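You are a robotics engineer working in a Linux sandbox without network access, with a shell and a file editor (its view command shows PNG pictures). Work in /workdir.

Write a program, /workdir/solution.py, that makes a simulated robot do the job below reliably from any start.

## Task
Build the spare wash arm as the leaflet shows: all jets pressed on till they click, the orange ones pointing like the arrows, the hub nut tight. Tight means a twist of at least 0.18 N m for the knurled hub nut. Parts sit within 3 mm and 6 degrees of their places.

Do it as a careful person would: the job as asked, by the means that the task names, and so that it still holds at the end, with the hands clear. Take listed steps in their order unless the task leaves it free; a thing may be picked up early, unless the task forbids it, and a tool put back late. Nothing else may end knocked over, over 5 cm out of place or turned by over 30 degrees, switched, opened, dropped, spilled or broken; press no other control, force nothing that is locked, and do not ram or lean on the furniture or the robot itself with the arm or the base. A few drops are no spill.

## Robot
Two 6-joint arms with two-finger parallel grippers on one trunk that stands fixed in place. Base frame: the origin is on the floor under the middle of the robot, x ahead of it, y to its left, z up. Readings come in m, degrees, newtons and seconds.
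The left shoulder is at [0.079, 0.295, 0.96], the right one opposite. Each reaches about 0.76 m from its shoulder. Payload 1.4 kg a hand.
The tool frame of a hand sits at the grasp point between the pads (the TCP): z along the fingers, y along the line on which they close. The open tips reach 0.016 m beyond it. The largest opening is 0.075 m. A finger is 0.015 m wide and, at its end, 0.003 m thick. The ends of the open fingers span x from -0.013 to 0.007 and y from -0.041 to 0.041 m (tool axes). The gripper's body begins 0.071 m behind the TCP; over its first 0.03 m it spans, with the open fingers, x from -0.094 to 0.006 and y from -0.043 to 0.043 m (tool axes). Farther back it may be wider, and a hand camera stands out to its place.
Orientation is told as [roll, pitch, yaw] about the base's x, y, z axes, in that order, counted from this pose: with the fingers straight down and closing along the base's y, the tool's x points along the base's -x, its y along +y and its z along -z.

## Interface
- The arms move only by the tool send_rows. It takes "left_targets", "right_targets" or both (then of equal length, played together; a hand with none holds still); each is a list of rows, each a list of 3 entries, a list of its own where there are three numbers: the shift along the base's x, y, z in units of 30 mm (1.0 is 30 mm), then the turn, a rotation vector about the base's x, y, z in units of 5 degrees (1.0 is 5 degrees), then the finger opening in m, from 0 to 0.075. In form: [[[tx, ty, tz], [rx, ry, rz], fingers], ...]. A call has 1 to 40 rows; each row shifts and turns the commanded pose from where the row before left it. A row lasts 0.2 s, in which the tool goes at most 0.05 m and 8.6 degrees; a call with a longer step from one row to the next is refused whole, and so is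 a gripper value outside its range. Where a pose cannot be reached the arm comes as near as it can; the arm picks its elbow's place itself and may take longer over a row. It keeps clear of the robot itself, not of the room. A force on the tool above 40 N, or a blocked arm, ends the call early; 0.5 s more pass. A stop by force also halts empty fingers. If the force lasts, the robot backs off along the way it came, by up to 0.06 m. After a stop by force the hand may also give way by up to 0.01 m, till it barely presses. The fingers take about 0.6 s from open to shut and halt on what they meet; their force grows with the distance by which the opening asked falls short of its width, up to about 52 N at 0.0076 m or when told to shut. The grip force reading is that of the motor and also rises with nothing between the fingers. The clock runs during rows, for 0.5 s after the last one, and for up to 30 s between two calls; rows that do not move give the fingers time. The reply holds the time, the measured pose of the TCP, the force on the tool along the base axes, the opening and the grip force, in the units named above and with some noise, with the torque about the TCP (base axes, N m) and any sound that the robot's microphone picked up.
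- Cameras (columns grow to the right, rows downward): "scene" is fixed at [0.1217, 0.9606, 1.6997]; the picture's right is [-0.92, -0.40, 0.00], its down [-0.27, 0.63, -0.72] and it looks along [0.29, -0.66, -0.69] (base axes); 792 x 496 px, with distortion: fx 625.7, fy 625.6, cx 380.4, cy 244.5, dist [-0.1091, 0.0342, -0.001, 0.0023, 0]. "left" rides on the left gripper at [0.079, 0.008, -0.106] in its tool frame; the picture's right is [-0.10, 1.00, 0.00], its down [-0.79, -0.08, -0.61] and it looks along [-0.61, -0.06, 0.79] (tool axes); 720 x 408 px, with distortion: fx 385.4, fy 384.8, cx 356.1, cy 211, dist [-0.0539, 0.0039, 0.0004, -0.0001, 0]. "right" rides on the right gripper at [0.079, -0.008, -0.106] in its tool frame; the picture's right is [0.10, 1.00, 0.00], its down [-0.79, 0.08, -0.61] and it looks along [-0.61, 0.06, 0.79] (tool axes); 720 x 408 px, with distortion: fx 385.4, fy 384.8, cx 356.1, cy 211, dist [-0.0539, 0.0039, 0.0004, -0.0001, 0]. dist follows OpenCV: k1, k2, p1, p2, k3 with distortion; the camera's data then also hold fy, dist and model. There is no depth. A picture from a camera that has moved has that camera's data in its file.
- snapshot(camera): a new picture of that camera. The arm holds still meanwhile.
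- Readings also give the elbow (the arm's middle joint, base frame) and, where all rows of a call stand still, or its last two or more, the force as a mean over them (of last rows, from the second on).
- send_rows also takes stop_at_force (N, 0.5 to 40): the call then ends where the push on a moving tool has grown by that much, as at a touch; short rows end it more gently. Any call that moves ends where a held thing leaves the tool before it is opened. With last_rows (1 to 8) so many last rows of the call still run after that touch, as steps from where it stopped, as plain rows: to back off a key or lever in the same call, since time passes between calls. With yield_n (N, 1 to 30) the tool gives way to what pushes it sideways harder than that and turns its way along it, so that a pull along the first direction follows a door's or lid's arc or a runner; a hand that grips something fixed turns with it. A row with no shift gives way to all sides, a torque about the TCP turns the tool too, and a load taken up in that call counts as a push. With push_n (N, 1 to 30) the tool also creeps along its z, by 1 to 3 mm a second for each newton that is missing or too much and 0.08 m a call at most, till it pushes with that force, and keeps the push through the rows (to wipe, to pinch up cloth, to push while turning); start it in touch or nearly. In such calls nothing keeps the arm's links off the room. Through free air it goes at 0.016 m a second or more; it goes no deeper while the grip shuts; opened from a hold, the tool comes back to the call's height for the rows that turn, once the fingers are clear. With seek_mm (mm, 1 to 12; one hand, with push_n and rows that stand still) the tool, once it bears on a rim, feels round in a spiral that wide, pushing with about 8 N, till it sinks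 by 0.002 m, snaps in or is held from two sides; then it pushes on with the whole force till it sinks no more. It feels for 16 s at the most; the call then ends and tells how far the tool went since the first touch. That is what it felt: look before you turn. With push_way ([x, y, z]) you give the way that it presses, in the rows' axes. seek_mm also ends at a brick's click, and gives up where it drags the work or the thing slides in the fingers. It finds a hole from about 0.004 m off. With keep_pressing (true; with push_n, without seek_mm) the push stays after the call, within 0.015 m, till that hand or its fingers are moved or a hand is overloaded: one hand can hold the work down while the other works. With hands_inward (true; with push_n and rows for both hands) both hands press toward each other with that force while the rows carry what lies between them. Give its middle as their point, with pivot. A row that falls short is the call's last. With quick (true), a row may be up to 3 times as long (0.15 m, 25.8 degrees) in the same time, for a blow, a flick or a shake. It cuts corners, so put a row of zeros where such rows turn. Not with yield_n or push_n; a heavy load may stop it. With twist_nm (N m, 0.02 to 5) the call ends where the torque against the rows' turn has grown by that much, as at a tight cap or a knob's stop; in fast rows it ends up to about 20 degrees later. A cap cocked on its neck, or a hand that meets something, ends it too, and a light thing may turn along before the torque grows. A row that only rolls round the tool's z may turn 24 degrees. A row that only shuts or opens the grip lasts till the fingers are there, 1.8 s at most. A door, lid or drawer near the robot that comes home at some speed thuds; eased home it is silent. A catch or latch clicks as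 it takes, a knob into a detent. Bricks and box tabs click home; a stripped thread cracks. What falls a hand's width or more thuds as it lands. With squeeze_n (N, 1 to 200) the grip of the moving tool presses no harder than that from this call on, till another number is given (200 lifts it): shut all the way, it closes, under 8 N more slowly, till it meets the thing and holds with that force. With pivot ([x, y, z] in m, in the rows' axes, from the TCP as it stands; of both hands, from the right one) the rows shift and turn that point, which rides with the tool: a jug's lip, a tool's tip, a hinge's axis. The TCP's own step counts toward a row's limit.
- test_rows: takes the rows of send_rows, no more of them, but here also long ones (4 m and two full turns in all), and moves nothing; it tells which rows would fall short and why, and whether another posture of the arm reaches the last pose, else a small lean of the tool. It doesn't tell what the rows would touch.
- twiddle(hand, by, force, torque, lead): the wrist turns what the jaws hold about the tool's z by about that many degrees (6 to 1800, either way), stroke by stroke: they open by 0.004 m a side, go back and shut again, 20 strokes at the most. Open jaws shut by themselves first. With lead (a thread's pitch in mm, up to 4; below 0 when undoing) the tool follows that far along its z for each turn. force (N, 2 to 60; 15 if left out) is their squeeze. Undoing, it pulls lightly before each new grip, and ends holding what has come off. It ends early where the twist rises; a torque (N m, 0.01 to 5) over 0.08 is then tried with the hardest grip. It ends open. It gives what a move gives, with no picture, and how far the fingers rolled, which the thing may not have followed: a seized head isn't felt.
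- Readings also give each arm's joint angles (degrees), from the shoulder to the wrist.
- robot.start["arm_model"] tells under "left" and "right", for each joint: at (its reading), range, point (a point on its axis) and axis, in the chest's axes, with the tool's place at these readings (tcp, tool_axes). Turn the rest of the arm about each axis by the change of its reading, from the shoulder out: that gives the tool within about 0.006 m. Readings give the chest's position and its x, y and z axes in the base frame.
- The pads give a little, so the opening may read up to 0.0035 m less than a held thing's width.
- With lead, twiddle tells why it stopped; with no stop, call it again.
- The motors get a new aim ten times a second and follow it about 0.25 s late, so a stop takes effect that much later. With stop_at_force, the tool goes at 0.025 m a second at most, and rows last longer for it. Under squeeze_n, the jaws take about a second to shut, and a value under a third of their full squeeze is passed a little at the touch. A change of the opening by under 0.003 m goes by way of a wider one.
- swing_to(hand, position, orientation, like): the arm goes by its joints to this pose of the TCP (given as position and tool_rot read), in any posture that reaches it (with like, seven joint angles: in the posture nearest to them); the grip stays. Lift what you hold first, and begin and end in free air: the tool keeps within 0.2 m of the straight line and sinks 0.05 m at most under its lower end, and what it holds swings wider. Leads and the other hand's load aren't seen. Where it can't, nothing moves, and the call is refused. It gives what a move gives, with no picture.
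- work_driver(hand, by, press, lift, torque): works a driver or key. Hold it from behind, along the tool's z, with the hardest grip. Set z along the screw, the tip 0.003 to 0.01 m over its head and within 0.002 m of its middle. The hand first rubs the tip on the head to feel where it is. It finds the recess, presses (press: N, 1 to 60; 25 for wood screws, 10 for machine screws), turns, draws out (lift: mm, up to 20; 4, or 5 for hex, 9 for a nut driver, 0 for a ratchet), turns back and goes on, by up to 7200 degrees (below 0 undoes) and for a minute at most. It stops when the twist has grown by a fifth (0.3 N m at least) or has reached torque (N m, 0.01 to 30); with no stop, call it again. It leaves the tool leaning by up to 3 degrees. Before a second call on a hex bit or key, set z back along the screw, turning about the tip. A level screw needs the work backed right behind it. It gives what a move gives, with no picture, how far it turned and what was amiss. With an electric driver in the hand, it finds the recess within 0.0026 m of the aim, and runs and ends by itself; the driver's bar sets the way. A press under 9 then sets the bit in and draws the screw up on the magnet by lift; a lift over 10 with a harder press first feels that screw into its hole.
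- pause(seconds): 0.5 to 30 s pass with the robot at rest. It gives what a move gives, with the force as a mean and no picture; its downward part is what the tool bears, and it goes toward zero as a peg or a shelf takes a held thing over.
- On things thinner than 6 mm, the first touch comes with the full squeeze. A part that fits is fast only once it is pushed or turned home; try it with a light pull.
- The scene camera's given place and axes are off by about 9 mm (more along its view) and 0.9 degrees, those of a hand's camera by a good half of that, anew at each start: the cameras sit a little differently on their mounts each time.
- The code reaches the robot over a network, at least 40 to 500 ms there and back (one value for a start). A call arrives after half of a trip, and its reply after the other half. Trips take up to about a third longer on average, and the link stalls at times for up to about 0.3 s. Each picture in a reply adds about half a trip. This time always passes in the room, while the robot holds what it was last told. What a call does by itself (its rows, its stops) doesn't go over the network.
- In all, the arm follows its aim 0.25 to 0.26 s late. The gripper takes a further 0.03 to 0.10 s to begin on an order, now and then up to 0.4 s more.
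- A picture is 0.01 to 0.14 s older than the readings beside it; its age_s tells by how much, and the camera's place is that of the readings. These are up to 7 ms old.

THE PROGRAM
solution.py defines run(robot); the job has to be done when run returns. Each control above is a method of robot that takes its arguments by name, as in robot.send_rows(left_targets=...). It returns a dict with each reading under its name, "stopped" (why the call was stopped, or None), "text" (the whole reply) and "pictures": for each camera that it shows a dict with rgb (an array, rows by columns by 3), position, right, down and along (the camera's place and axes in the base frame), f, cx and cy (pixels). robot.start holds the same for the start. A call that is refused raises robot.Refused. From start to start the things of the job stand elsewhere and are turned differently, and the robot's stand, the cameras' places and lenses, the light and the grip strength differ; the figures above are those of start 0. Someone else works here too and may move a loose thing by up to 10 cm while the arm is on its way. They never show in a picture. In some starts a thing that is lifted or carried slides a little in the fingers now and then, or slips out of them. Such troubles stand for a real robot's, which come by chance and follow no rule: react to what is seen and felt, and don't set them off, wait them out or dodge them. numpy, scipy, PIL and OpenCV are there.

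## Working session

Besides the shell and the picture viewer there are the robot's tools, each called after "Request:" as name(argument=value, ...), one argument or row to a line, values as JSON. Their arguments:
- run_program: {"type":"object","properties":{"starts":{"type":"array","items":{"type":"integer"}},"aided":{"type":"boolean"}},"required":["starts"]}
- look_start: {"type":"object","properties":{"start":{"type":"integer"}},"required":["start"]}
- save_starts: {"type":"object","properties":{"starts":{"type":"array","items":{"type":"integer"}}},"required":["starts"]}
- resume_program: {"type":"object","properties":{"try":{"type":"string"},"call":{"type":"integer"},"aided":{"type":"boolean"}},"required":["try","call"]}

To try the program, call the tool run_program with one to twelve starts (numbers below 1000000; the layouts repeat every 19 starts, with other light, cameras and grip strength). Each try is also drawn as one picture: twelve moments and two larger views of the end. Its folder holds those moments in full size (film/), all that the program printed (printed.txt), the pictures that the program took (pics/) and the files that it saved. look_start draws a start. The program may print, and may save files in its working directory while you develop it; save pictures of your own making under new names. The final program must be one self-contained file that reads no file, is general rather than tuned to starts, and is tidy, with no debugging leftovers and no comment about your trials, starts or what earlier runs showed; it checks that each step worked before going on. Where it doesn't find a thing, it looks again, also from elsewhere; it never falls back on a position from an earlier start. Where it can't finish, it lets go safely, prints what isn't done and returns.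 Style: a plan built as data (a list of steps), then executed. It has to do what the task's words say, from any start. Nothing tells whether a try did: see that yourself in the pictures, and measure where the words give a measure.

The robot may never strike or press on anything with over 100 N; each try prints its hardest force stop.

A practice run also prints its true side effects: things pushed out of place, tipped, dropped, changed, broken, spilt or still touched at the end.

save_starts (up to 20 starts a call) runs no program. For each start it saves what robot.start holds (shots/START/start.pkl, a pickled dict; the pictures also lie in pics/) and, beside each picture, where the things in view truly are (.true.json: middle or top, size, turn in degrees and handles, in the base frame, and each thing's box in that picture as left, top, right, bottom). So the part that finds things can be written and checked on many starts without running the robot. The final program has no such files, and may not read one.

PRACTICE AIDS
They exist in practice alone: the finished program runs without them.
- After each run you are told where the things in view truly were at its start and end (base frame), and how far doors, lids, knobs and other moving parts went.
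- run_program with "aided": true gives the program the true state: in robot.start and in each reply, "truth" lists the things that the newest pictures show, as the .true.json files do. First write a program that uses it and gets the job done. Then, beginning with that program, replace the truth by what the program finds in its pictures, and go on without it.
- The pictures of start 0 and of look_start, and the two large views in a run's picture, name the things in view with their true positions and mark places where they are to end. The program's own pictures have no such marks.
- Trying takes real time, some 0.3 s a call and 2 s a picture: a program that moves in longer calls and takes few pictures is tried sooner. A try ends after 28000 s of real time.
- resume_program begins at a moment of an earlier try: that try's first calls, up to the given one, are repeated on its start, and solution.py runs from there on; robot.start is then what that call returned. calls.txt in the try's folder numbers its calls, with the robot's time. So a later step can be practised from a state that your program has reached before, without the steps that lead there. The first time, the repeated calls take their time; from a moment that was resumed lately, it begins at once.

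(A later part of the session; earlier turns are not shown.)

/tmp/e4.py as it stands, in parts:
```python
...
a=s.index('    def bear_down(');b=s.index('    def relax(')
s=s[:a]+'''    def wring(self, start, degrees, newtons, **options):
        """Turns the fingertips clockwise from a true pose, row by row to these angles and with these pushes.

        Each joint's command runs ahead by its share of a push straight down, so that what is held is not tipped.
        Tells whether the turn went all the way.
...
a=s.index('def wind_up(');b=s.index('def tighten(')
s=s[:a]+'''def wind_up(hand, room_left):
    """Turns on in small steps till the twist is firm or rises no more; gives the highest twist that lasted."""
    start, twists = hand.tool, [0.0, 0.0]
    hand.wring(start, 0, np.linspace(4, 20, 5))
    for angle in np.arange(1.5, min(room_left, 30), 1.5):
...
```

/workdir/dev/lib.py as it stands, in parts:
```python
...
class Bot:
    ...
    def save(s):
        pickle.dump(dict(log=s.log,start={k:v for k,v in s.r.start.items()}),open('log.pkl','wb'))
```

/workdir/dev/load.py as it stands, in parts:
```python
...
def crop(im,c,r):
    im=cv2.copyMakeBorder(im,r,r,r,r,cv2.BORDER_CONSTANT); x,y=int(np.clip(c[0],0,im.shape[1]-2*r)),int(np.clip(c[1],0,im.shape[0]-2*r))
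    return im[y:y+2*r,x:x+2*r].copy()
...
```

View /tmp/a.png

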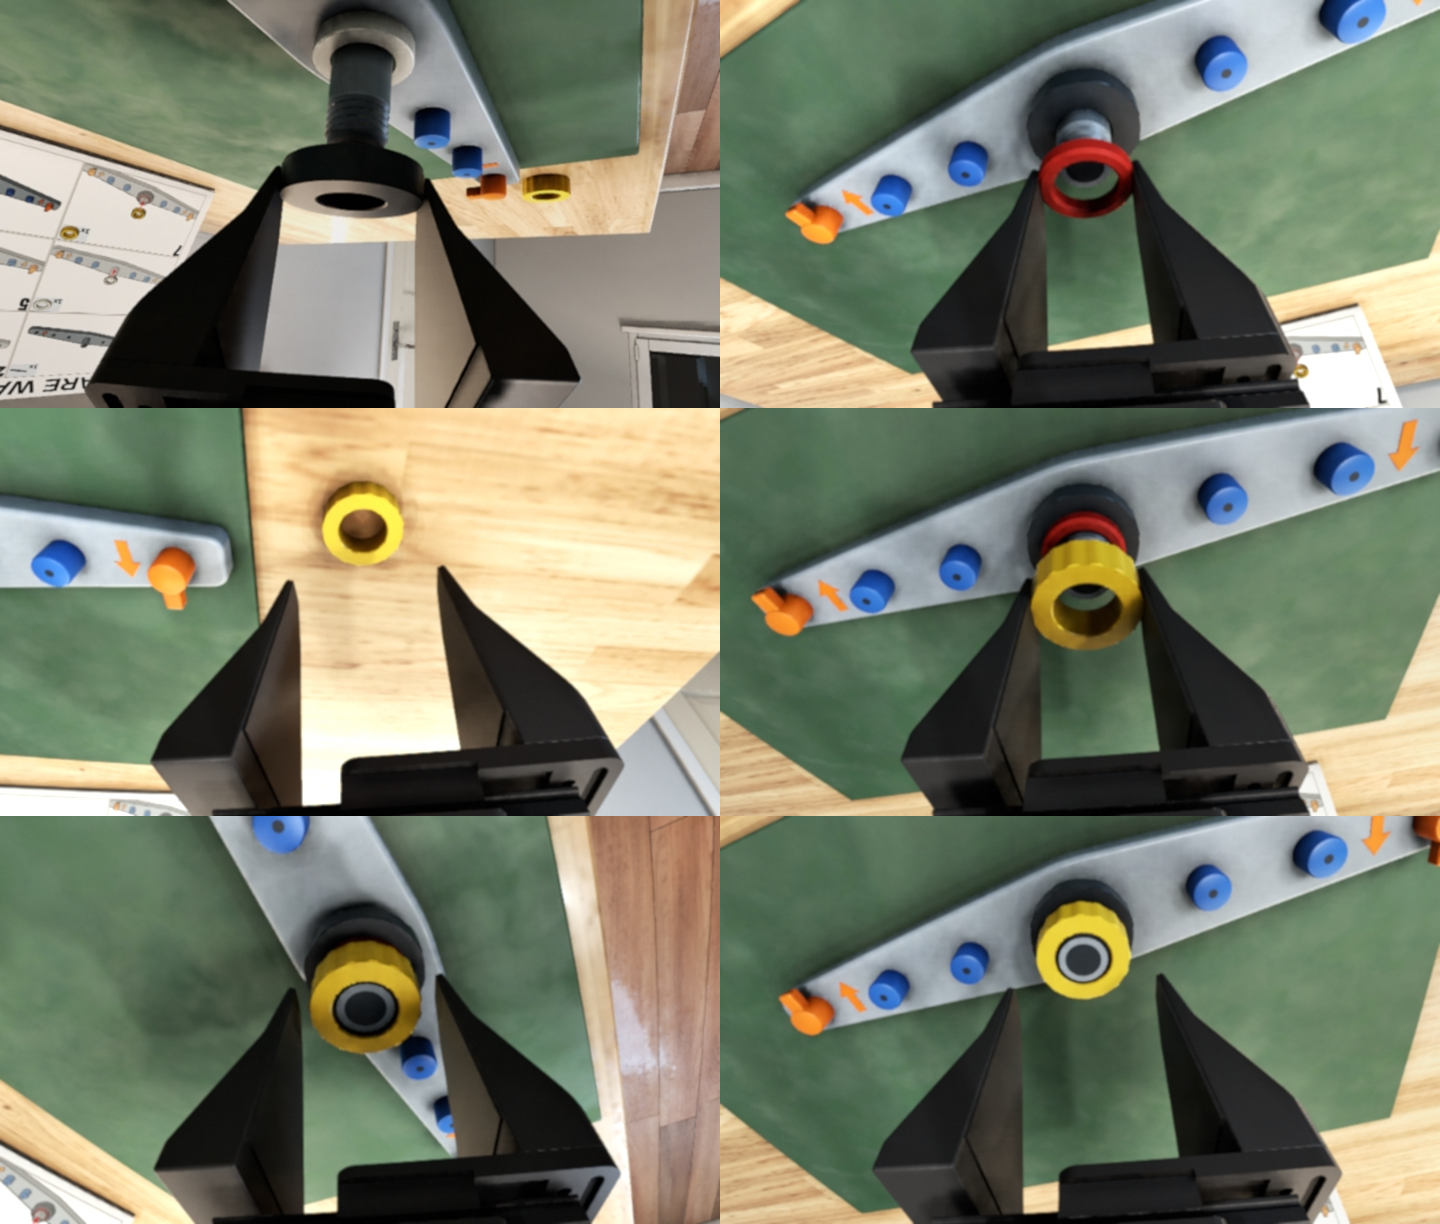

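View /workdir/runs/042_start407/film.png

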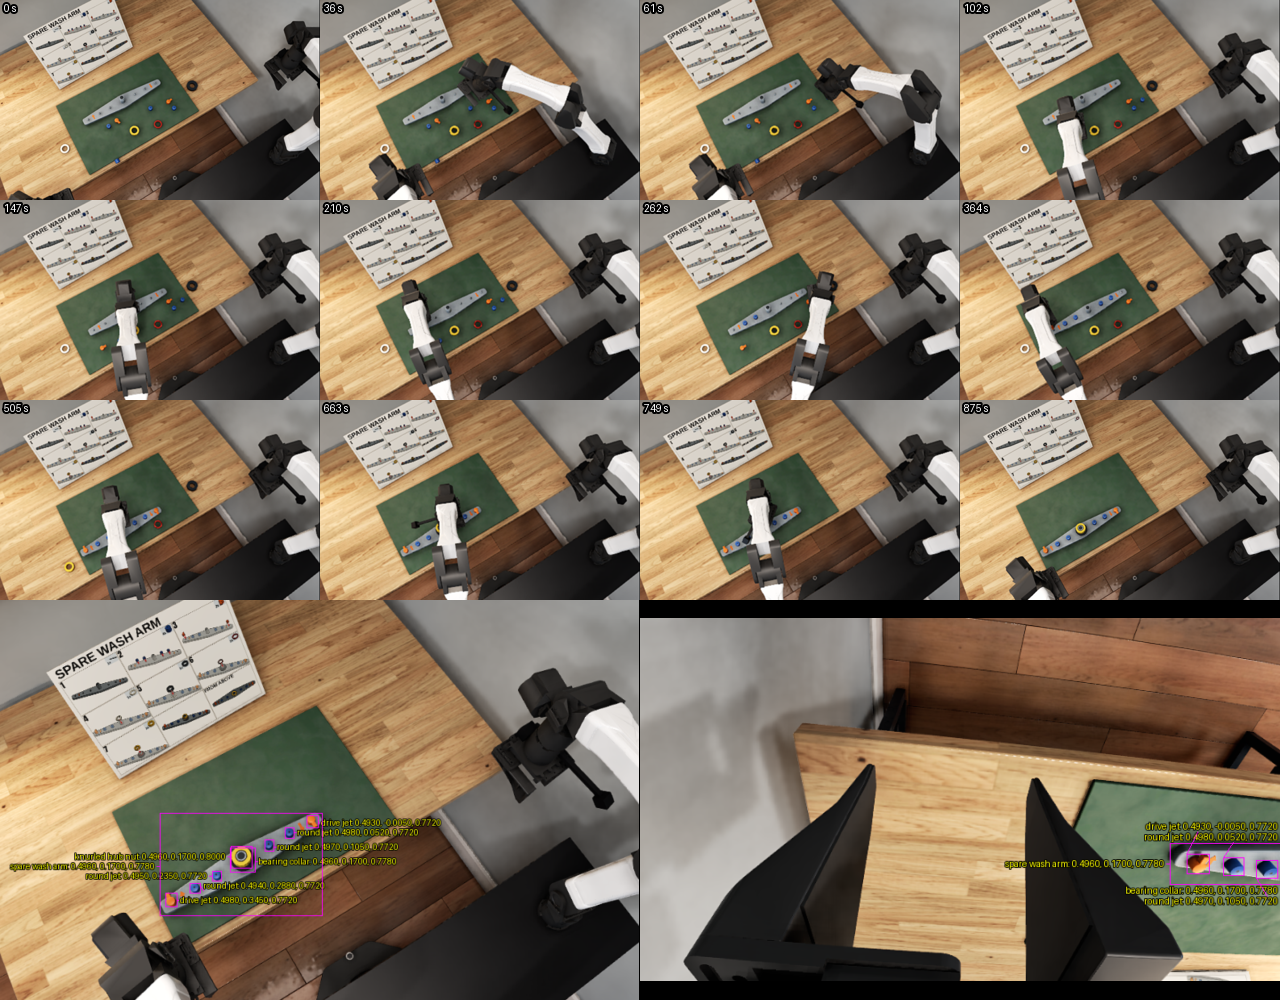

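Request:
run_program(
  starts=[409,410,411,412,414,415,416,417,418,500123,612345,777001],
)

```text
start 409: the program ran to its end; ended at 735 s after 403 calls; force stops 0; side effects: none; picture: runs/043_start409/film.png
truly, at the start (base frame, m): drive jet middle [0.336, 0.095, 0.748], turned -23.0 degrees; slip ring middle [0.361, 0.17, 0.752], turned 141.0 degrees; bearing collar middle [0.372, 0.288, 0.754], turned 164.0 degrees; hub seal middle [0.399, 0.034, 0.752], turned 31.0 degrees; round jet middle [0.513, 0.293, 0.756], turned -70.0 degrees; round jet middle [0.564, 0.389, 0.748], turned -155.0 degrees; round jet middle [0.506, -0.053, 0.756], turned -179.0 degrees; round jet middle [0.398, -0.115, 0.756], turned -89.0 degrees; drive jet middle [0.385, -0.18, 0.756], turned -130.0 degrees; knurled hub nut middle [0.382, -0.237, 0.754], turned -1.0 degrees; green work board middle [0.53, 0.05, 0.744], turned -90.0 degrees; spare wash arm middle [0.565, 0.05, 0.778], turned -90.0 degrees
truly, at the end (base frame, m): drive jet middle [0.477, 0.273, 0.772], turned 87.0 degrees; slip ring middle [0.467, 0.098, 0.768], turned 129.0 degrees; bearing collar middle [0.467, 0.098, 0.778], turned 128.0 degrees; hub seal middle [0.467, 0.098, 0.788], turned 4.0 degrees; round jet middle [0.469, 0.163, 0.772], turned -93.0 degrees; round jet middle [0.47, 0.216, 0.772], turned -177.0 degrees; round jet middle [0.465, 0.033, 0.772], turned 179.0 degrees; round jet middle [0.463, -0.02, 0.772], turned -102.0 degrees; drive jet middle [0.456, -0.076, 0.772], turned -92.0 degrees; knurled hub nut middle [0.467, 0.098, 0.8], turned -12.0 degrees; spare wash arm middle [0.467, 0.098, 0.778], turned -92.0 degrees
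look round with the left hand
look round with the right hand
bring the pegs within reach
press on round jet 1
press on round jet 2
press on round jet 3
press on round jet 4
press on drive jet 1
press on drive jet 2
bring the hub within reach
put on the slip ring
put on the bearing collar
put on the hub seal
put on the hub nut
tighten the hub nut
The hub nut holds 0.52 N m.
take the hands away
The wash arm is built.

start 410: the program ran to its end; ended at 1144 s after 572 calls; force stops 0; side effects: none; picture: runs/043_start410/film.png
truly, at the start (base frame, m): drive jet middle [0.479, 0.044, 0.756], turned -59.0 degrees; slip ring middle [0.639, 0.233, 0.751], turned -81.0 degrees; bearing collar middle [0.465, -0.035, 0.754], turned 16.0 degrees; hub seal middle [0.65, -0.294, 0.752], turned -148.0 degrees; round jet middle [0.463, 0.202, 0.756], turned -129.0 degrees; round jet middle [0.545, 0.195, 0.756], turned 26.0 degrees; round jet middle [0.603, 0.032, 0.756], turned -97.0 degrees; round jet middle [0.455, -0.108, 0.756], turned 120.0 degrees; drive jet middle [0.51, -0.294, 0.756], turned 145.0 degrees; knurled hub nut middle [0.582, -0.252, 0.756], turned 135.0 degrees
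truly, at the end (base frame, m): drive jet middle [0.489, 0.027, 0.772], turned 89.0 degrees; slip ring middle [0.483, -0.148, 0.768], turned 173.0 degrees; bearing collar middle [0.483, -0.148, 0.778], turned 26.0 degrees; hub seal middle [0.483, -0.148, 0.788], turned -131.0 degrees; round jet middle [0.484, -0.03, 0.772], turned -148.0 degrees; round jet middle [0.483, -0.083, 0.772], turned -20.0 degrees; round jet middle [0.482, -0.213, 0.772], turned -115.0 degrees; round jet middle [0.482, -0.266, 0.772], turned 114.0 degrees; drive jet middle [0.476, -0.323, 0.772], turned -90.0 degrees; knurled hub nut middle [0.483, -0.148, 0.8], turned 99.0 degrees; spare wash arm middle [0.483, -0.148, 0.778], turned -90.0 degrees
look round with the left hand
look round with the right hand
bring the pegs within reach
press on round jet 1
press on round jet 2
  the round jet does not lie as noted
press on round jet 3
press on round jet 4
press on drive jet 1
press on drive jet 2
bring the hub within reach
put on the slip ring
put on the bearing collar
put on the hub seal
put on the hub nut
tighten the hub nut
The hub nut holds 0.44 N m.
take the hands away
The wash arm is built.

start 411: the program ran to its end; ended at 911 s after 451 calls; force stops 0; side effects: none; picture: runs/043_start411/film.png
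truly, at the start (base frame, m): drive jet middle [0.469, 0.274, 0.756], turned -180.0 degrees; slip ring middle [0.488, 0.094, 0.752], turned -81.0 degrees; bearing collar middle [0.361, -0.226, 0.754], turned -178.0 degrees; hub seal middle [0.431, -0.335, 0.744], turned -78.0 degrees; round jet middle [0.359, -0.028, 0.756], turned -89.0 degrees; round jet middle [0.432, 0.255, 0.756], turned -4.0 degrees; round jet middle [0.528, -0.265, 0.756], turned -101.0 degrees; round jet middle [0.469, -0.099, 0.756], turned 162.0 degrees; drive jet middle [0.552, -0.309, 0.748], turned 96.0 degrees; knurled hub nut middle [0.489, -0.017, 0.756], turned 93.0 degrees; green work board middle [0.53, 0.0, 0.744], turned -90.0 degrees; spare wash arm middle [0.565, 0.0, 0.778], turned -90.0 degrees
truly, at the end (base frame, m): drive jet middle [0.473, 0.235, 0.772], turned 87.0 degrees; slip ring middle [0.463, 0.06, 0.768], turned -105.0 degrees; bearing collar middle [0.462, 0.06, 0.778], turned -161.0 degrees; hub seal middle [0.462, 0.06, 0.788], turned -40.0 degrees; round jet middle [0.465, 0.125, 0.772], turned -81.0 degrees; round jet middle [0.466, 0.178, 0.772], turned -13.0 degrees; round jet middle [0.459, -0.058, 0.772], turned -92.0 degrees; round jet middle [0.461, -0.005, 0.772], turned 151.0 degrees; drive jet middle [0.452, -0.115, 0.772], turned -91.0 degrees; knurled hub nut middle [0.463, 0.06, 0.8], turned 79.0 degrees; spare wash arm middle [0.463, 0.06, 0.778], turned -92.0 degrees
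look round with the left hand
look round with the right hand
bring the pegs within reach
press on round jet 1
press on round jet 2
  the round jet does not lie as noted
press on round jet 3
press on round jet 4
press on drive jet 1
press on drive jet 2
bring the hub within reach
put on the slip ring
put on the bearing collar
put on the hub seal
put on the hub nut
tighten the hub nut
The hub nut holds 0.44 N m.
take the hands away
The wash arm is built.

start 412: the program ran to its end; ended at 790 s after 427 calls; force stops 0; side effects: none; picture: runs/043_start412/film.png
truly, at the start (base frame, m): drive jet middle [0.505, 0.28, 0.756], turned -65.0 degrees; slip ring middle [0.331, 0.123, 0.752], turned -5.0 degrees; bearing collar middle [0.411, 0.135, 0.754], turned -9.0 degrees; hub seal middle [0.305, -0.027, 0.752], turned 81.0 degrees; round jet middle [0.381, 0.37, 0.748], turned 65.0 degrees; round jet middle [0.324, 0.071, 0.756], turned -19.0 degrees; round jet middle [0.528, -0.242, 0.748], turned -59.0 degrees; round jet middle [0.431, -0.05, 0.756], turned 112.0 degrees; drive jet middle [0.388, 0.015, 0.756], turned 137.0 degrees; knurled hub nut middle [0.307, -0.229, 0.754], turned -14.0 degrees; green work board middle [0.48, 0.05, 0.744], turned -90.0 degrees; spare wash arm middle [0.515, 0.05, 0.778], turned -90.0 degrees
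truly, at the end (base frame, m): drive jet middle [0.491, 0.294, 0.772], turned 89.0 degrees; slip ring middle [0.487, 0.119, 0.768], turned 3.0 degrees; bearing collar middle [0.487, 0.119, 0.778], turned -11.0 degrees; hub seal middle [0.487, 0.119, 0.788], turned 124.0 degrees; round jet middle [0.486, 0.237, 0.772], turned 44.0 degrees; round jet middle [0.486, 0.184, 0.772], turned 26.0 degrees; round jet middle [0.486, 0.001, 0.772], turned -128.0 degrees; round jet middle [0.486, 0.054, 0.772], turned 123.0 degrees; drive jet middle [0.481, -0.056, 0.772], turned -89.0 degrees; knurled hub nut middle [0.486, 0.119, 0.8], turned 37.0 degrees; spare wash arm middle [0.486, 0.119, 0.778], turned -90.0 degrees; green work board middle [0.48, 0.05, 0.744], turned -90.0 degrees
look round with the left hand
look round with the right hand
bring the pegs within reach
press on round jet 1
press on round jet 2
press on round jet 3
press on round jet 4
press on drive jet 1
press on drive jet 2
bring the hub within reach
put on the slip ring
put on the bearing collar
put on the hub seal
put on the hub nut
tighten the hub nut
The hub nut holds 0.48 N m.
take the hands away
The wash arm is built.

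start 414: the program ran to its end; ended at 768 s after 413 calls; force stops 0; side effects: none; picture: runs/043_start414/film.png
truly, at the start (base frame, m): drive jet middle [0.5, 0.241, 0.756], turned 151.0 degrees; slip ring middle [0.334, 0.037, 0.752], turned -163.0 degrees; bearing collar middle [0.421, -0.102, 0.754], turned -49.0 degrees; hub seal middle [0.34, -0.052, 0.752], turned -113.0 degrees; round jet middle [0.434, -0.015, 0.756], turned 166.0 degrees; round jet middle [0.302, 0.265, 0.756], turned 33.0 degrees; round jet middle [0.388, -0.262, 0.756], turned 119.0 degrees; round jet middle [0.433, -0.303, 0.749], turned 178.0 degrees; drive jet middle [0.48, -0.358, 0.748], turned 167.0 degrees; knurled hub nut middle [0.319, -0.124, 0.756], turned 104.0 degrees; green work board middle [0.48, 0.0, 0.744], turned -90.0 degrees; spare wash arm middle [0.515, 0.0, 0.778], turned -90.0 degrees
truly, at the end (base frame, m): drive jet middle [0.489, 0.279, 0.772], turned 89.0 degrees; slip ring middle [0.482, 0.104, 0.768], turned -143.0 degrees; bearing collar middle [0.482, 0.104, 0.778], turned -71.0 degrees; hub seal middle [0.482, 0.104, 0.788], turned -67.0 degrees; round jet middle [0.482, 0.169, 0.772], turned 174.0 degrees; round jet middle [0.483, 0.222, 0.772], turned 57.0 degrees; round jet middle [0.481, 0.039, 0.772], turned 136.0 degrees; round jet middle [0.48, -0.014, 0.772], turned -61.0 degrees; drive jet middle [0.474, -0.071, 0.772], turned -90.0 degrees; knurled hub nut middle [0.482, 0.104, 0.8], turned 130.0 degrees; spare wash arm middle [0.482, 0.104, 0.778], turned -91.0 degrees
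look round with the left hand
look round with the right hand
bring the pegs within reach
press on round jet 1
press on round jet 2
press on round jet 3
press on round jet 4
press on drive jet 1
press on drive jet 2
bring the hub within reach
put on the slip ring
put on the bearing collar
put on the hub seal
put on the hub nut
tighten the hub nut
The hub nut holds 0.45 N m.
take the hands away
The wash arm is built.

start 415: the program ran to its end; ended at 1104 s after 596 calls; force stops 0; side effects: none; picture: runs/043_start415/film.png
truly, at the start (base frame, m): drive jet middle [0.636, 0.241, 0.756], turned -133.0 degrees; slip ring middle [0.541, 0.352, 0.744], turned 159.0 degrees; bearing collar middle [0.473, 0.069, 0.754], turned -9.0 degrees; hub seal middle [0.511, 0.184, 0.752], turned 127.0 degrees; round jet middle [0.476, 0.132, 0.756], turned 84.0 degrees; round jet middle [0.59, 0.297, 0.748], turned -60.0 degrees; round jet middle [0.555, 0.057, 0.756], turned -148.0 degrees; round jet middle [0.457, 0.005, 0.756], turned -52.0 degrees; drive jet middle [0.466, -0.194, 0.756], turned 86.0 degrees; knurled hub nut middle [0.589, -0.286, 0.754], turned 165.0 degrees
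truly, at the end (base frame, m): drive jet middle [0.487, 0.044, 0.772], turned 90.0 degrees; slip ring middle [0.482, -0.131, 0.768], turned 96.0 degrees; bearing collar middle [0.482, -0.131, 0.778], turned -31.0 degrees; hub seal middle [0.482, -0.131, 0.788], turned 84.0 degrees; round jet middle [0.481, -0.196, 0.772], turned 55.0 degrees; round jet middle [0.482, -0.013, 0.772], turned -88.0 degrees; round jet middle [0.482, -0.066, 0.772], turned -137.0 degrees; round jet middle [0.481, -0.249, 0.772], turned -73.0 degrees; drive jet middle [0.476, -0.306, 0.772], turned -89.0 degrees; knurled hub nut middle [0.481, -0.131, 0.8], turned -118.0 degrees; spare wash arm middle [0.481, -0.131, 0.778], turned -90.0 degrees
look round with the left hand
look round with the right hand
bring the pegs within reach
press on round jet 1
  the round jet does not lie as noted
press on round jet 2
press on round jet 3
press on round jet 4
press on drive jet 1
  the fingers did not get down to the drive jet
press on drive jet 2
  the drive jet slipped out of the fingers
bring the hub within reach
put on the slip ring
put on the bearing collar
put on the hub seal
put on the hub nut
tighten the hub nut
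The hub nut holds 0.43 N m.
take the hands away
The wash arm is built.

start 416: the program ran to its end; ended at 893 s after 473 calls; force stops 0; side effects: none; picture: runs/043_start416/film.png
truly, at the start (base frame, m): drive jet middle [0.408, 0.35, 0.756], turned -178.0 degrees; slip ring middle [0.551, 0.428, 0.744], turned 114.0 degrees; bearing collar middle [0.408, 0.065, 0.754], turned -16.0 degrees; hub seal middle [0.447, 0.179, 0.752], turned 155.0 degrees; round jet middle [0.451, 0.349, 0.756], turned 110.0 degrees; round jet middle [0.553, -0.007, 0.756], turned -172.0 degrees; round jet middle [0.413, 0.125, 0.756], turned 133.0 degrees; round jet middle [0.446, -0.172, 0.756], turned -39.0 degrees; drive jet middle [0.571, -0.139, 0.756], turned -163.0 degrees; knurled hub nut middle [0.489, -0.057, 0.756], turned 31.0 degrees; green work board middle [0.58, 0.1, 0.744], turned -90.0 degrees; spare wash arm middle [0.615, 0.1, 0.778], turned -90.0 degrees
truly, at the end (base frame, m): drive jet middle [0.489, 0.311, 0.772], turned 88.0 degrees; slip ring middle [0.483, 0.136, 0.768], turned 83.0 degrees; bearing collar middle [0.483, 0.136, 0.778], turned -9.0 degrees; hub seal middle [0.483, 0.136, 0.788], turned 149.0 degrees; round jet middle [0.483, 0.254, 0.772], turned 110.0 degrees; round jet middle [0.483, 0.071, 0.772], turned -151.0 degrees; round jet middle [0.483, 0.201, 0.772], turned 134.0 degrees; round jet middle [0.482, 0.018, 0.772], turned -30.0 degrees; drive jet middle [0.477, -0.039, 0.772], turned -90.0 degrees; knurled hub nut middle [0.483, 0.136, 0.8], turned 78.0 degrees; spare wash arm middle [0.483, 0.136, 0.778], turned -90.0 degrees
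look round with the left hand
look round with the right hand
bring the pegs within reach
press on round jet 1
press on round jet 2
press on round jet 3
press on round jet 4
press on drive jet 1
press on drive jet 2
bring the hub within reach
put on the slip ring
put on the bearing collar
put on the hub seal
put on the hub nut
tighten the hub nut
The hub nut holds 0.46 N m.
take the hands away
The wash arm is built.

start 417: the program ran to its end; ended at 885 s after 470 calls; force stops 0; side effects: none; picture: runs/043_start417/film.png
truly, at the start (base frame, m): drive jet middle [0.509, 0.054, 0.756], turned -178.0 degrees; slip ring middle [0.356, 0.127, 0.752], turned -10.0 degrees; bearing collar middle [0.429, -0.03, 0.754], turned 135.0 degrees; hub seal middle [0.537, -0.329, 0.752], turned 151.0 degrees; round jet middle [0.449, 0.184, 0.756], turned -11.0 degrees; round jet middle [0.408, 0.152, 0.756], turned -54.0 degrees; round jet middle [0.376, -0.382, 0.748], turned -92.0 degrees; round jet middle [0.431, -0.202, 0.756], turned 54.0 degrees; drive jet middle [0.382, -0.207, 0.756], turned 147.0 degrees; knurled hub nut middle [0.363, -0.114, 0.756], turned -69.0 degrees; green work board middle [0.53, -0.05, 0.744], turned -90.0 degrees; spare wash arm middle [0.565, -0.05, 0.778], turned -90.0 degrees
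truly, at the end (base frame, m): drive jet middle [0.467, 0.081, 0.772], turned 89.0 degrees; slip ring middle [0.463, -0.094, 0.768], turned -41.0 degrees; bearing collar middle [0.463, -0.094, 0.778], turned 119.0 degrees; hub seal middle [0.463, -0.094, 0.788], turned 153.0 degrees; round jet middle [0.462, 0.024, 0.772], turned -9.0 degrees; round jet middle [0.463, -0.029, 0.772], turned -63.0 degrees; round jet middle [0.464, -0.212, 0.772], turned -70.0 degrees; round jet middle [0.464, -0.159, 0.772], turned 59.0 degrees; drive jet middle [0.459, -0.269, 0.772], turned -90.0 degrees; knurled hub nut middle [0.463, -0.094, 0.8], turned -79.0 degrees; spare wash arm middle [0.463, -0.094, 0.778], turned -90.0 degrees
look round with the left hand
look round with the right hand
bring the pegs within reach
press on round jet 1
press on round jet 2
press on round jet 3
press on round jet 4
press on drive jet 1
press on drive jet 2
bring the hub within reach
put on the slip ring
put on the bearing collar
put on the hub seal
put on the hub nut
tighten the hub nut
The hub nut holds 0.50 N m.
take the hands away
The wash arm is built.

start 418: the program ran to its end; ended at 974 s after 480 calls; force stops 0; side effects: none; picture: runs/043_start418/film.png
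truly, at the start (base frame, m): drive jet middle [0.38, 0.007, 0.756], turned -131.0 degrees; slip ring middle [0.548, 0.339, 0.75], turned 109.0 degrees; bearing collar middle [0.537, 0.422, 0.746], turned 105.0 degrees; hub seal middle [0.46, 0.04, 0.752], turned -99.0 degrees; round jet middle [0.494, 0.22, 0.756], turned 46.0 degrees; round jet middle [0.382, 0.287, 0.756], turned 94.0 degrees; round jet middle [0.498, -0.049, 0.756], turned 63.0 degrees; round jet middle [0.362, -0.101, 0.756], turned 6.0 degrees; drive jet middle [0.344, 0.061, 0.754], turned 113.0 degrees; knurled hub nut middle [0.37, 0.134, 0.756], turned -5.0 degrees; green work board middle [0.53, 0.05, 0.744], turned -90.0 degrees; spare wash arm middle [0.565, 0.05, 0.778], turned -90.0 degrees
truly, at the end (base frame, m): drive jet middle [0.454, 0.284, 0.772], turned 89.0 degrees; slip ring middle [0.451, 0.109, 0.768], turned 36.0 degrees; bearing collar middle [0.451, 0.109, 0.778], turned 61.0 degrees; hub seal middle [0.451, 0.108, 0.788], turned -95.0 degrees; round jet middle [0.45, 0.174, 0.772], turned 35.0 degrees; round jet middle [0.45, 0.227, 0.772], turned 82.0 degrees; round jet middle [0.451, 0.044, 0.772], turned 61.0 degrees; round jet middle [0.452, -0.009, 0.772], turned 3.0 degrees; drive jet middle [0.447, -0.066, 0.772], turned -89.0 degrees; knurled hub nut middle [0.451, 0.109, 0.8], turned -19.0 degrees; spare wash arm middle [0.451, 0.109, 0.778], turned -90.0 degrees
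look round with the left hand
look round with the right hand
bring the pegs within reach
press on round jet 1
press on round jet 2
press on round jet 3
press on round jet 4
press on drive jet 1
press on drive jet 2
bring the hub within reach
put on the slip ring
put on the bearing collar
  the bearing collar does not lie as noted
put on the hub seal
put on the hub nut
tighten the hub nut
The hub nut holds 0.44 N m.
take the hands away
The wash arm is built.

start 500123: the program ran to its end; ended at 964 s after 503 calls; force stops 0; side effects: none; picture: runs/043_start500123/film.png
truly, at the start (base frame, m): drive jet middle [0.417, 0.015, 0.756], turned 35.0 degrees; slip ring middle [0.545, 0.222, 0.752], turned -13.0 degrees; bearing collar middle [0.526, 0.111, 0.754], turned -156.0 degrees; hub seal middle [0.628, -0.204, 0.752], turned -75.0 degrees; round jet middle [0.416, 0.302, 0.756], turned -108.0 degrees; round jet middle [0.493, 0.205, 0.756], turned -34.0 degrees; round jet middle [0.425, 0.12, 0.756], turned -161.0 degrees; round jet middle [0.421, -0.211, 0.756], turned 9.0 degrees; drive jet middle [0.537, -0.133, 0.756], turned 23.0 degrees; knurled hub nut middle [0.413, -0.068, 0.756], turned -55.0 degrees; green work board middle [0.58, 0.05, 0.744], turned -90.0 degrees
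truly, at the end (base frame, m): drive jet middle [0.487, 0.292, 0.772], turned 89.0 degrees; slip ring middle [0.482, 0.117, 0.768], turned -25.0 degrees; bearing collar middle [0.482, 0.117, 0.778], turned -139.0 degrees; hub seal middle [0.482, 0.117, 0.788], turned -47.0 degrees; round jet middle [0.482, 0.235, 0.772], turned -109.0 degrees; round jet middle [0.481, 0.182, 0.772], turned -44.0 degrees; round jet middle [0.481, 0.052, 0.772], turned -162.0 degrees; round jet middle [0.481, -0.001, 0.772], turned 30.0 degrees; drive jet middle [0.476, -0.058, 0.772], turned -89.0 degrees; knurled hub nut middle [0.481, 0.117, 0.8], turned -27.0 degrees; spare wash arm middle [0.481, 0.117, 0.778], turned -90.0 degrees
look round with the left hand
look round with the right hand
bring the pegs within reach
  the bearing collar does not lie as noted
press on round jet 1
press on round jet 2
press on round jet 3
press on round jet 4
press on drive jet 1
press on drive jet 2
bring the hub within reach
put on the slip ring
put on the bearing collar
put on the hub seal
put on the hub nut
tighten the hub nut
The hub nut holds 0.43 N m.
take the hands away
The wash arm is built.

start 612345: the program ran to its end; ended at 877 s after 460 calls; force stops 0; side effects: none; picture: runs/043_start612345/film.png
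truly, at the start (base frame, m): drive jet middle [0.505, 0.28, 0.756], turned -65.0 degrees; slip ring middle [0.331, 0.123, 0.752], turned -5.0 degrees; bearing collar middle [0.411, 0.135, 0.754], turned -9.0 degrees; hub seal middle [0.305, -0.027, 0.752], turned 81.0 degrees; round jet middle [0.381, 0.37, 0.748], turned 65.0 degrees; round jet middle [0.324, 0.071, 0.756], turned -19.0 degrees; round jet middle [0.528, -0.243, 0.748], turned -59.0 degrees; round jet middle [0.431, -0.05, 0.756], turned 112.0 degrees; drive jet middle [0.388, 0.015, 0.756], turned 137.0 degrees; knurled hub nut middle [0.307, -0.229, 0.754], turned -14.0 degrees; green work board middle [0.48, 0.05, 0.744], turned -90.0 degrees; spare wash arm middle [0.515, 0.05, 0.778], turned -90.0 degrees
truly, at the end (base frame, m): slip ring middle [0.485, 0.117, 0.768], turned 2.0 degrees; bearing collar middle [0.485, 0.117, 0.778], turned -14.0 degrees; hub seal middle [0.485, 0.117, 0.788], turned 148.0 degrees; round jet middle [0.485, 0.235, 0.772], turned 44.0 degrees; round jet middle [0.485, 0.182, 0.772], turned 28.0 degrees; round jet middle [0.485, -0.001, 0.772], turned -123.0 degrees; round jet middle [0.485, 0.052, 0.772], turned 123.0 degrees; drive jet middle [0.48, -0.058, 0.772], turned -89.0 degrees; knurled hub nut middle [0.485, 0.117, 0.8], turned 21.0 degrees; spare wash arm middle [0.485, 0.117, 0.778], turned -90.0 degrees; green work board middle [0.48, 0.05, 0.744], turned -90.0 degrees
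look round with the left hand
look round with the right hand
bring the pegs within reach
press on round jet 1
press on round jet 2
press on round jet 3
press on round jet 4
press on drive jet 1
press on drive jet 2
bring the hub within reach
put on the slip ring
put on the bearing collar
put on the hub seal
  the hub seal sits badly in the fingers
put on the hub nut
tighten the hub nut
The hub nut holds 0.47 N m.
take the hands away
The wash arm is built.

start 777001: the program ran to its end; ended at 788 s after 415 calls; force stops 0; side effects: none; picture: runs/043_start777001/film.png
truly, at the start (base frame, m): drive jet middle [0.501, 0.241, 0.756], turned 151.0 degrees; slip ring middle [0.334, 0.037, 0.752], turned -163.0 degrees; bearing collar middle [0.421, -0.102, 0.754], turned -49.0 degrees; hub seal middle [0.34, -0.052, 0.752], turned -114.0 degrees; round jet middle [0.434, -0.015, 0.756], turned 166.0 degrees; round jet middle [0.302, 0.265, 0.756], turned 33.0 degrees; round jet middle [0.388, -0.262, 0.756], turned 119.0 degrees; round jet middle [0.433, -0.303, 0.749], turned 178.0 degrees; drive jet middle [0.479, -0.358, 0.748], turned 167.0 degrees; knurled hub nut middle [0.319, -0.124, 0.756], turned 104.0 degrees; green work board middle [0.48, 0.0, 0.744], turned -90.0 degrees; spare wash arm middle [0.515, 0.0, 0.778], turned -90.0 degrees
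truly, at the end (base frame, m): drive jet middle [0.487, 0.283, 0.772], turned 89.0 degrees; slip ring middle [0.48, 0.109, 0.768], turned -143.0 degrees; bearing collar middle [0.481, 0.108, 0.778], turned -72.0 degrees; hub seal middle [0.481, 0.109, 0.788], turned -137.0 degrees; round jet middle [0.481, 0.173, 0.772], turned 176.0 degrees; round jet middle [0.481, 0.226, 0.772], turned 52.0 degrees; round jet middle [0.48, 0.043, 0.772], turned 138.0 degrees; round jet middle [0.479, -0.01, 0.772], turned -88.0 degrees; drive jet middle [0.474, -0.067, 0.772], turned -91.0 degrees; knurled hub nut middle [0.48, 0.108, 0.8], turned 122.0 degrees; spare wash arm middle [0.48, 0.108, 0.778], turned -90.0 degrees
look round with the left hand
look round with the right hand
bring the pegs within reach
press on round jet 1
press on round jet 2
press on round jet 3
press on round jet 4
press on drive jet 1
press on drive jet 2
bring the hub within reach
put on the slip ring
put on the bearing collar
put on the hub seal
put on the hub nut
  the hub nut does not lie as noted
tighten the hub nut
The hub nut holds 0.50 N m.
take the hands away
The wash arm is built.
```

```bash
cd /workdir; python - <<'E'
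from PIL import Image,ImageDraw
import glob,os
for run in ('042','043'):
    D=sorted(glob.glob(f'runs/{run}_*'))
    W=Image.new('RGB',(620*3,260*4))
    for i,d in enumerate(D):
        F=sorted(glob.glob(d+'/pics/*.png'),key=lambda f:int(os.path.basename(f).split('_')[0]))
        im=Image.open(F[-1]).crop((0,0,720,302)).resize((620,260));ImageDraw.Draw(im).text((280,240),d.split('start')[1],fill=(255,255,0))
        W.paste(im,((i%3)*620,(i//3)*260))
    W.save(f'/tmp/m{run}.png')
E
for d in runs/042_* runs/043_*; do echo -n "$(basename $d): $(grep -ci 'no click' $d/printed.txt) "; done; echo; head -c 600 runs/043_start612345/calls.txt
```

```text
042_start209014: 0 042_start400: 0 042_start401: 0 042_start402: 0 042_start403: 0 042_start404: 0 042_start405: 0 042_start406: 0 042_start407: 0 042_start408: 0 042_start413: 0 042_start432: 0 043_start409: 0 043_start410: 0 043_start411: 0 043_start412: 0 043_start414: 0 043_start415: 0 043_start416: 0 043_start417: 0 043_start418: 0 043_start500123: 0 043_start612345: 0 043_start777001: 0 
1 3.9 s send_rows
2 6.3 s send_rows
3 6.5 s snapshot
4 8.5 s send_rows
5 8.7 s snapshot
6 13.0 s send_rows
7 13.1 s snapshot
8 16.5 s send_rows
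9 16.7 s snapshot
10 20.1 s send_rows
11 20.3 s snapshot
12 23.1 s send_rows
13 23.3 s snapshot
14 26.1 s send_rows
15 29.4 s send_rows
16 29.6 s snapshot
17 31.5 s send_rows
18 31.7 s snapshot
19 35.0 s send_rows
20 35.2 s snapshot
21 38.7 s send_rows
22 38.9 s snapshot
23 42.3 s send_rows
24 42.5 s snapshot
25 45.3 s send_rows
26 45.5 s snapshot
27 48.6 s send_rows
28 51.3 s send_rows
29 51.5 s snapshot
30 54.0 s send_rows
31 54.2 s snapshot
32 56.5 
```

View /workdir/runs/043_start612345/film.png

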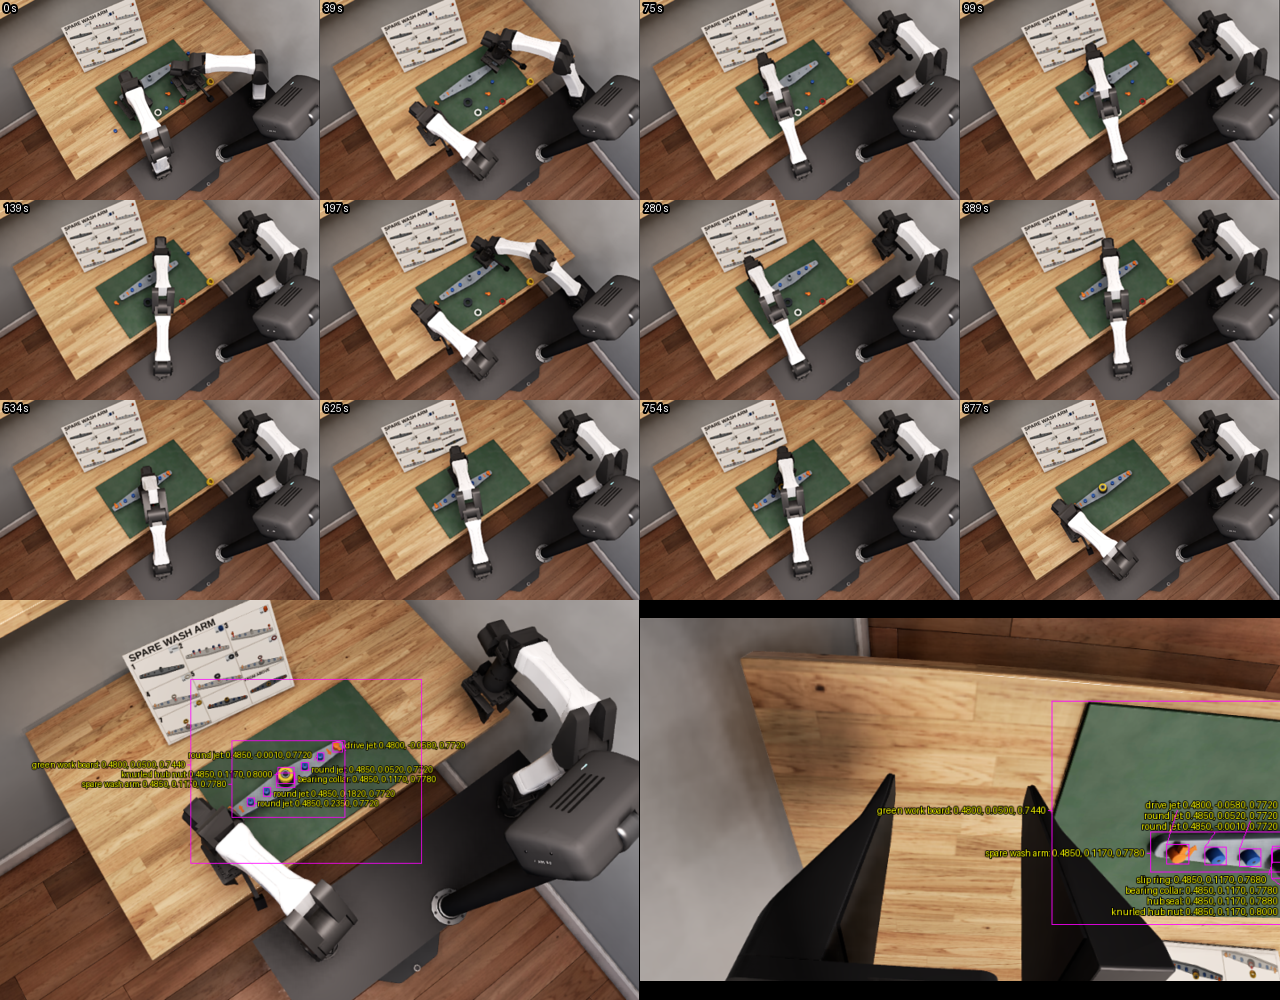

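View /tmp/m043.png

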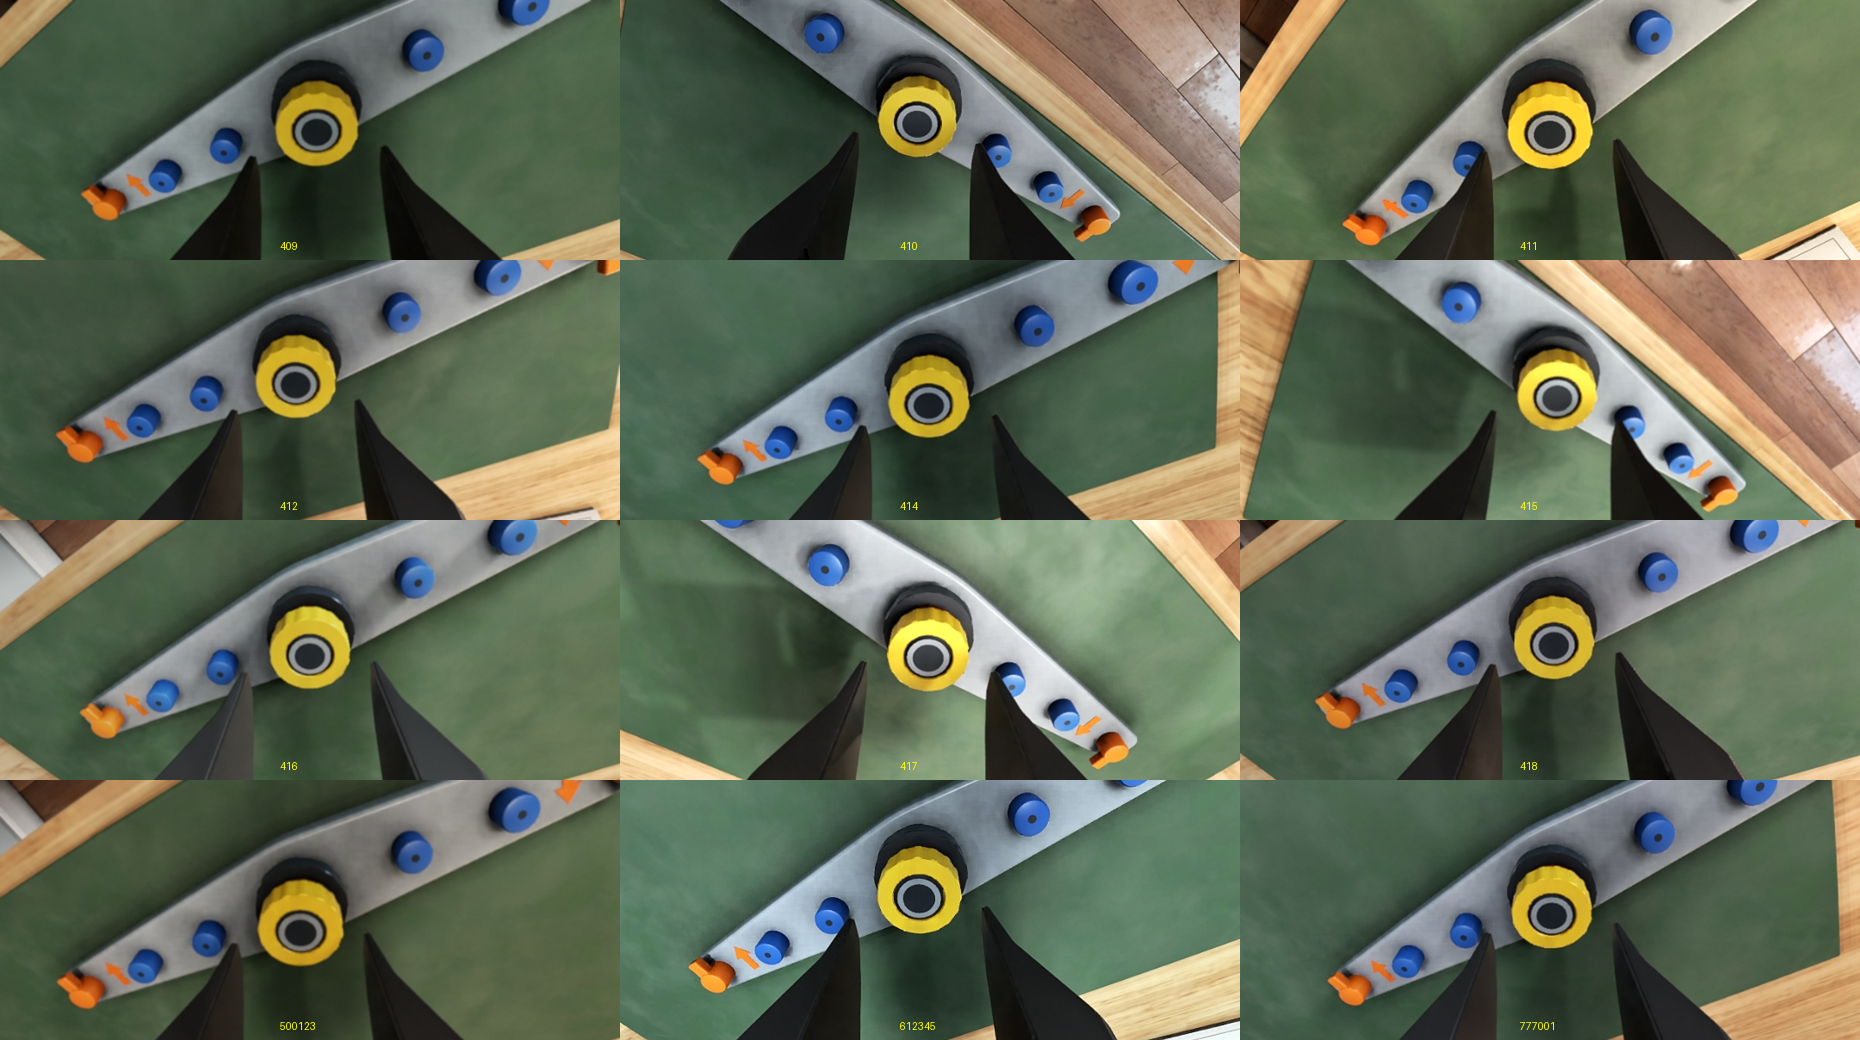

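View /tmp/m042.png

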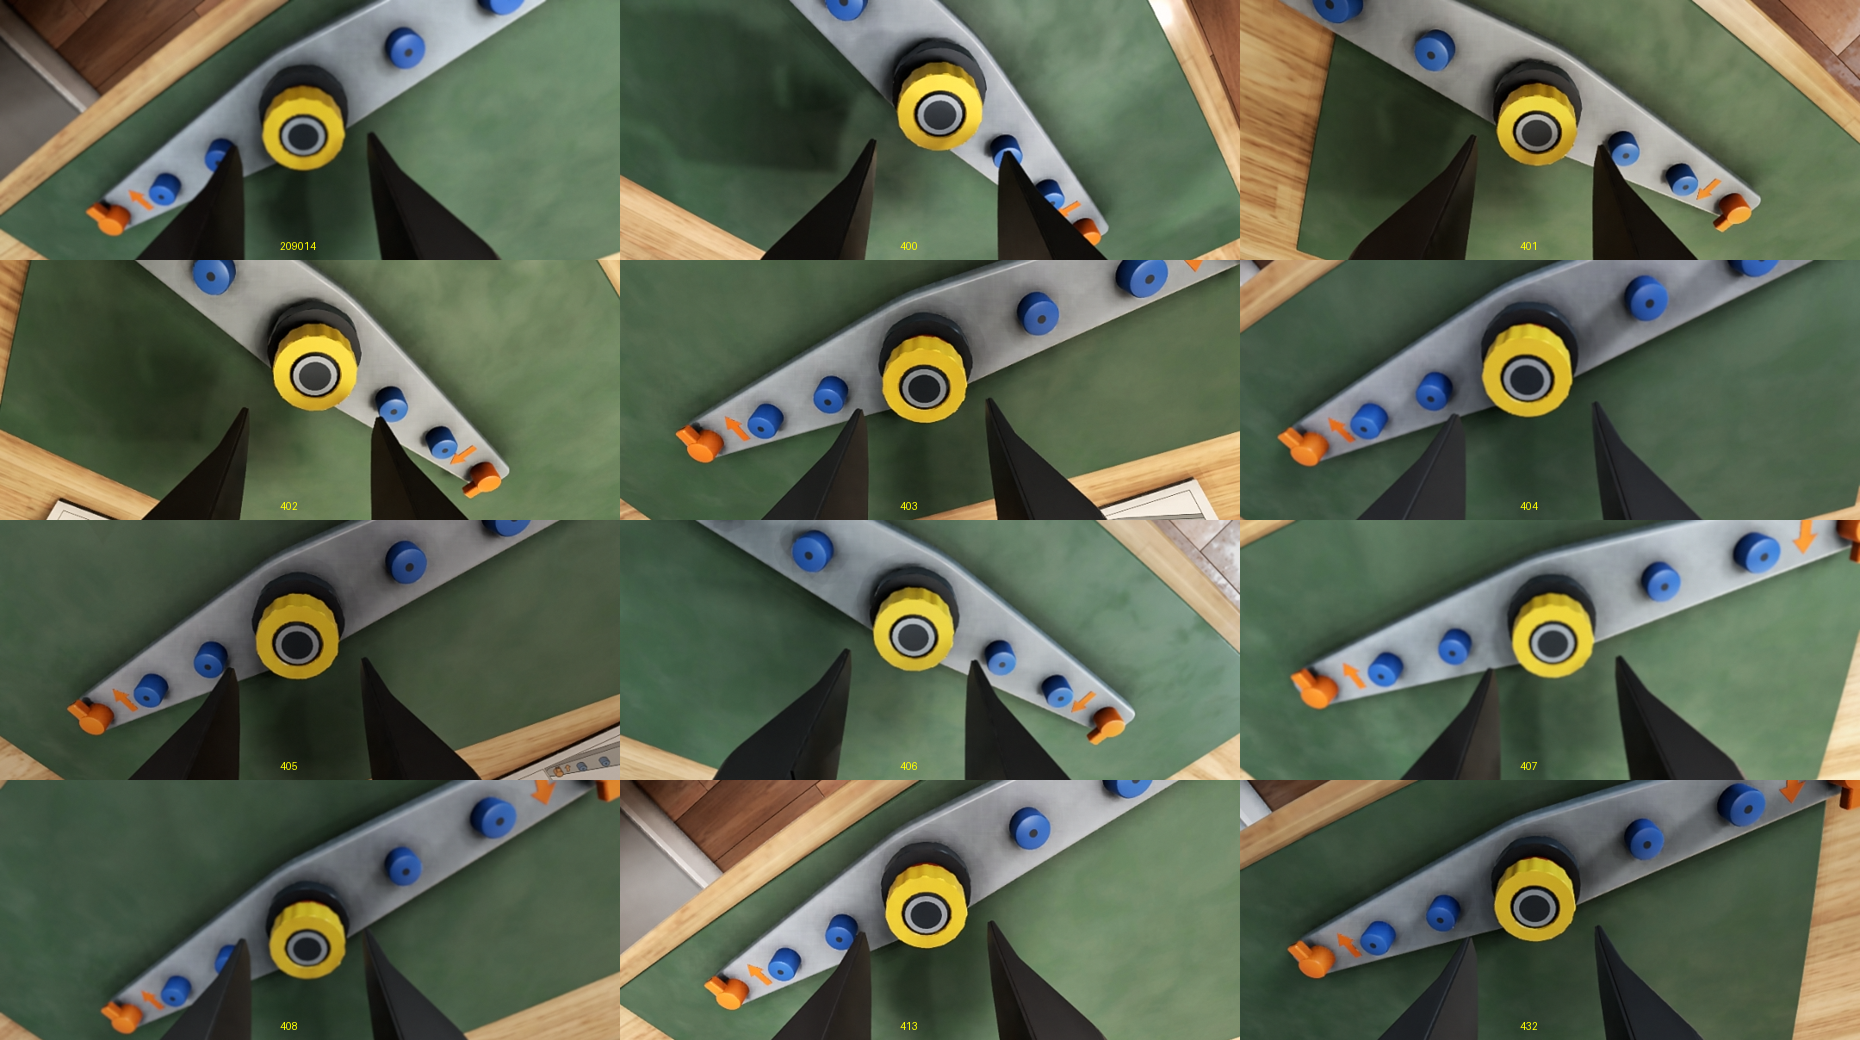

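```bash
cd /workdir; python - <<'E'
from PIL import Image,ImageDraw
import glob,os
d='runs/043_start612345'
F=sorted(glob.glob(d+'/pics/*.png'),key=lambda f:int(os.path.basename(f).split('_')[0]))
S=F[len(F)//2-14::3][:30]
W=Image.new('RGB',(360*5,204*6))
for i,f in enumerate(S):
    im=Image.open(f).resize((360,204));ImageDraw.Draw(im).text((160,190),os.path.basename(f),fill=(255,255,0));W.paste(im,((i%5)*360,(i//5)*204))
W.save('/tmp/a.png')
E
```

```text
(no output)
```

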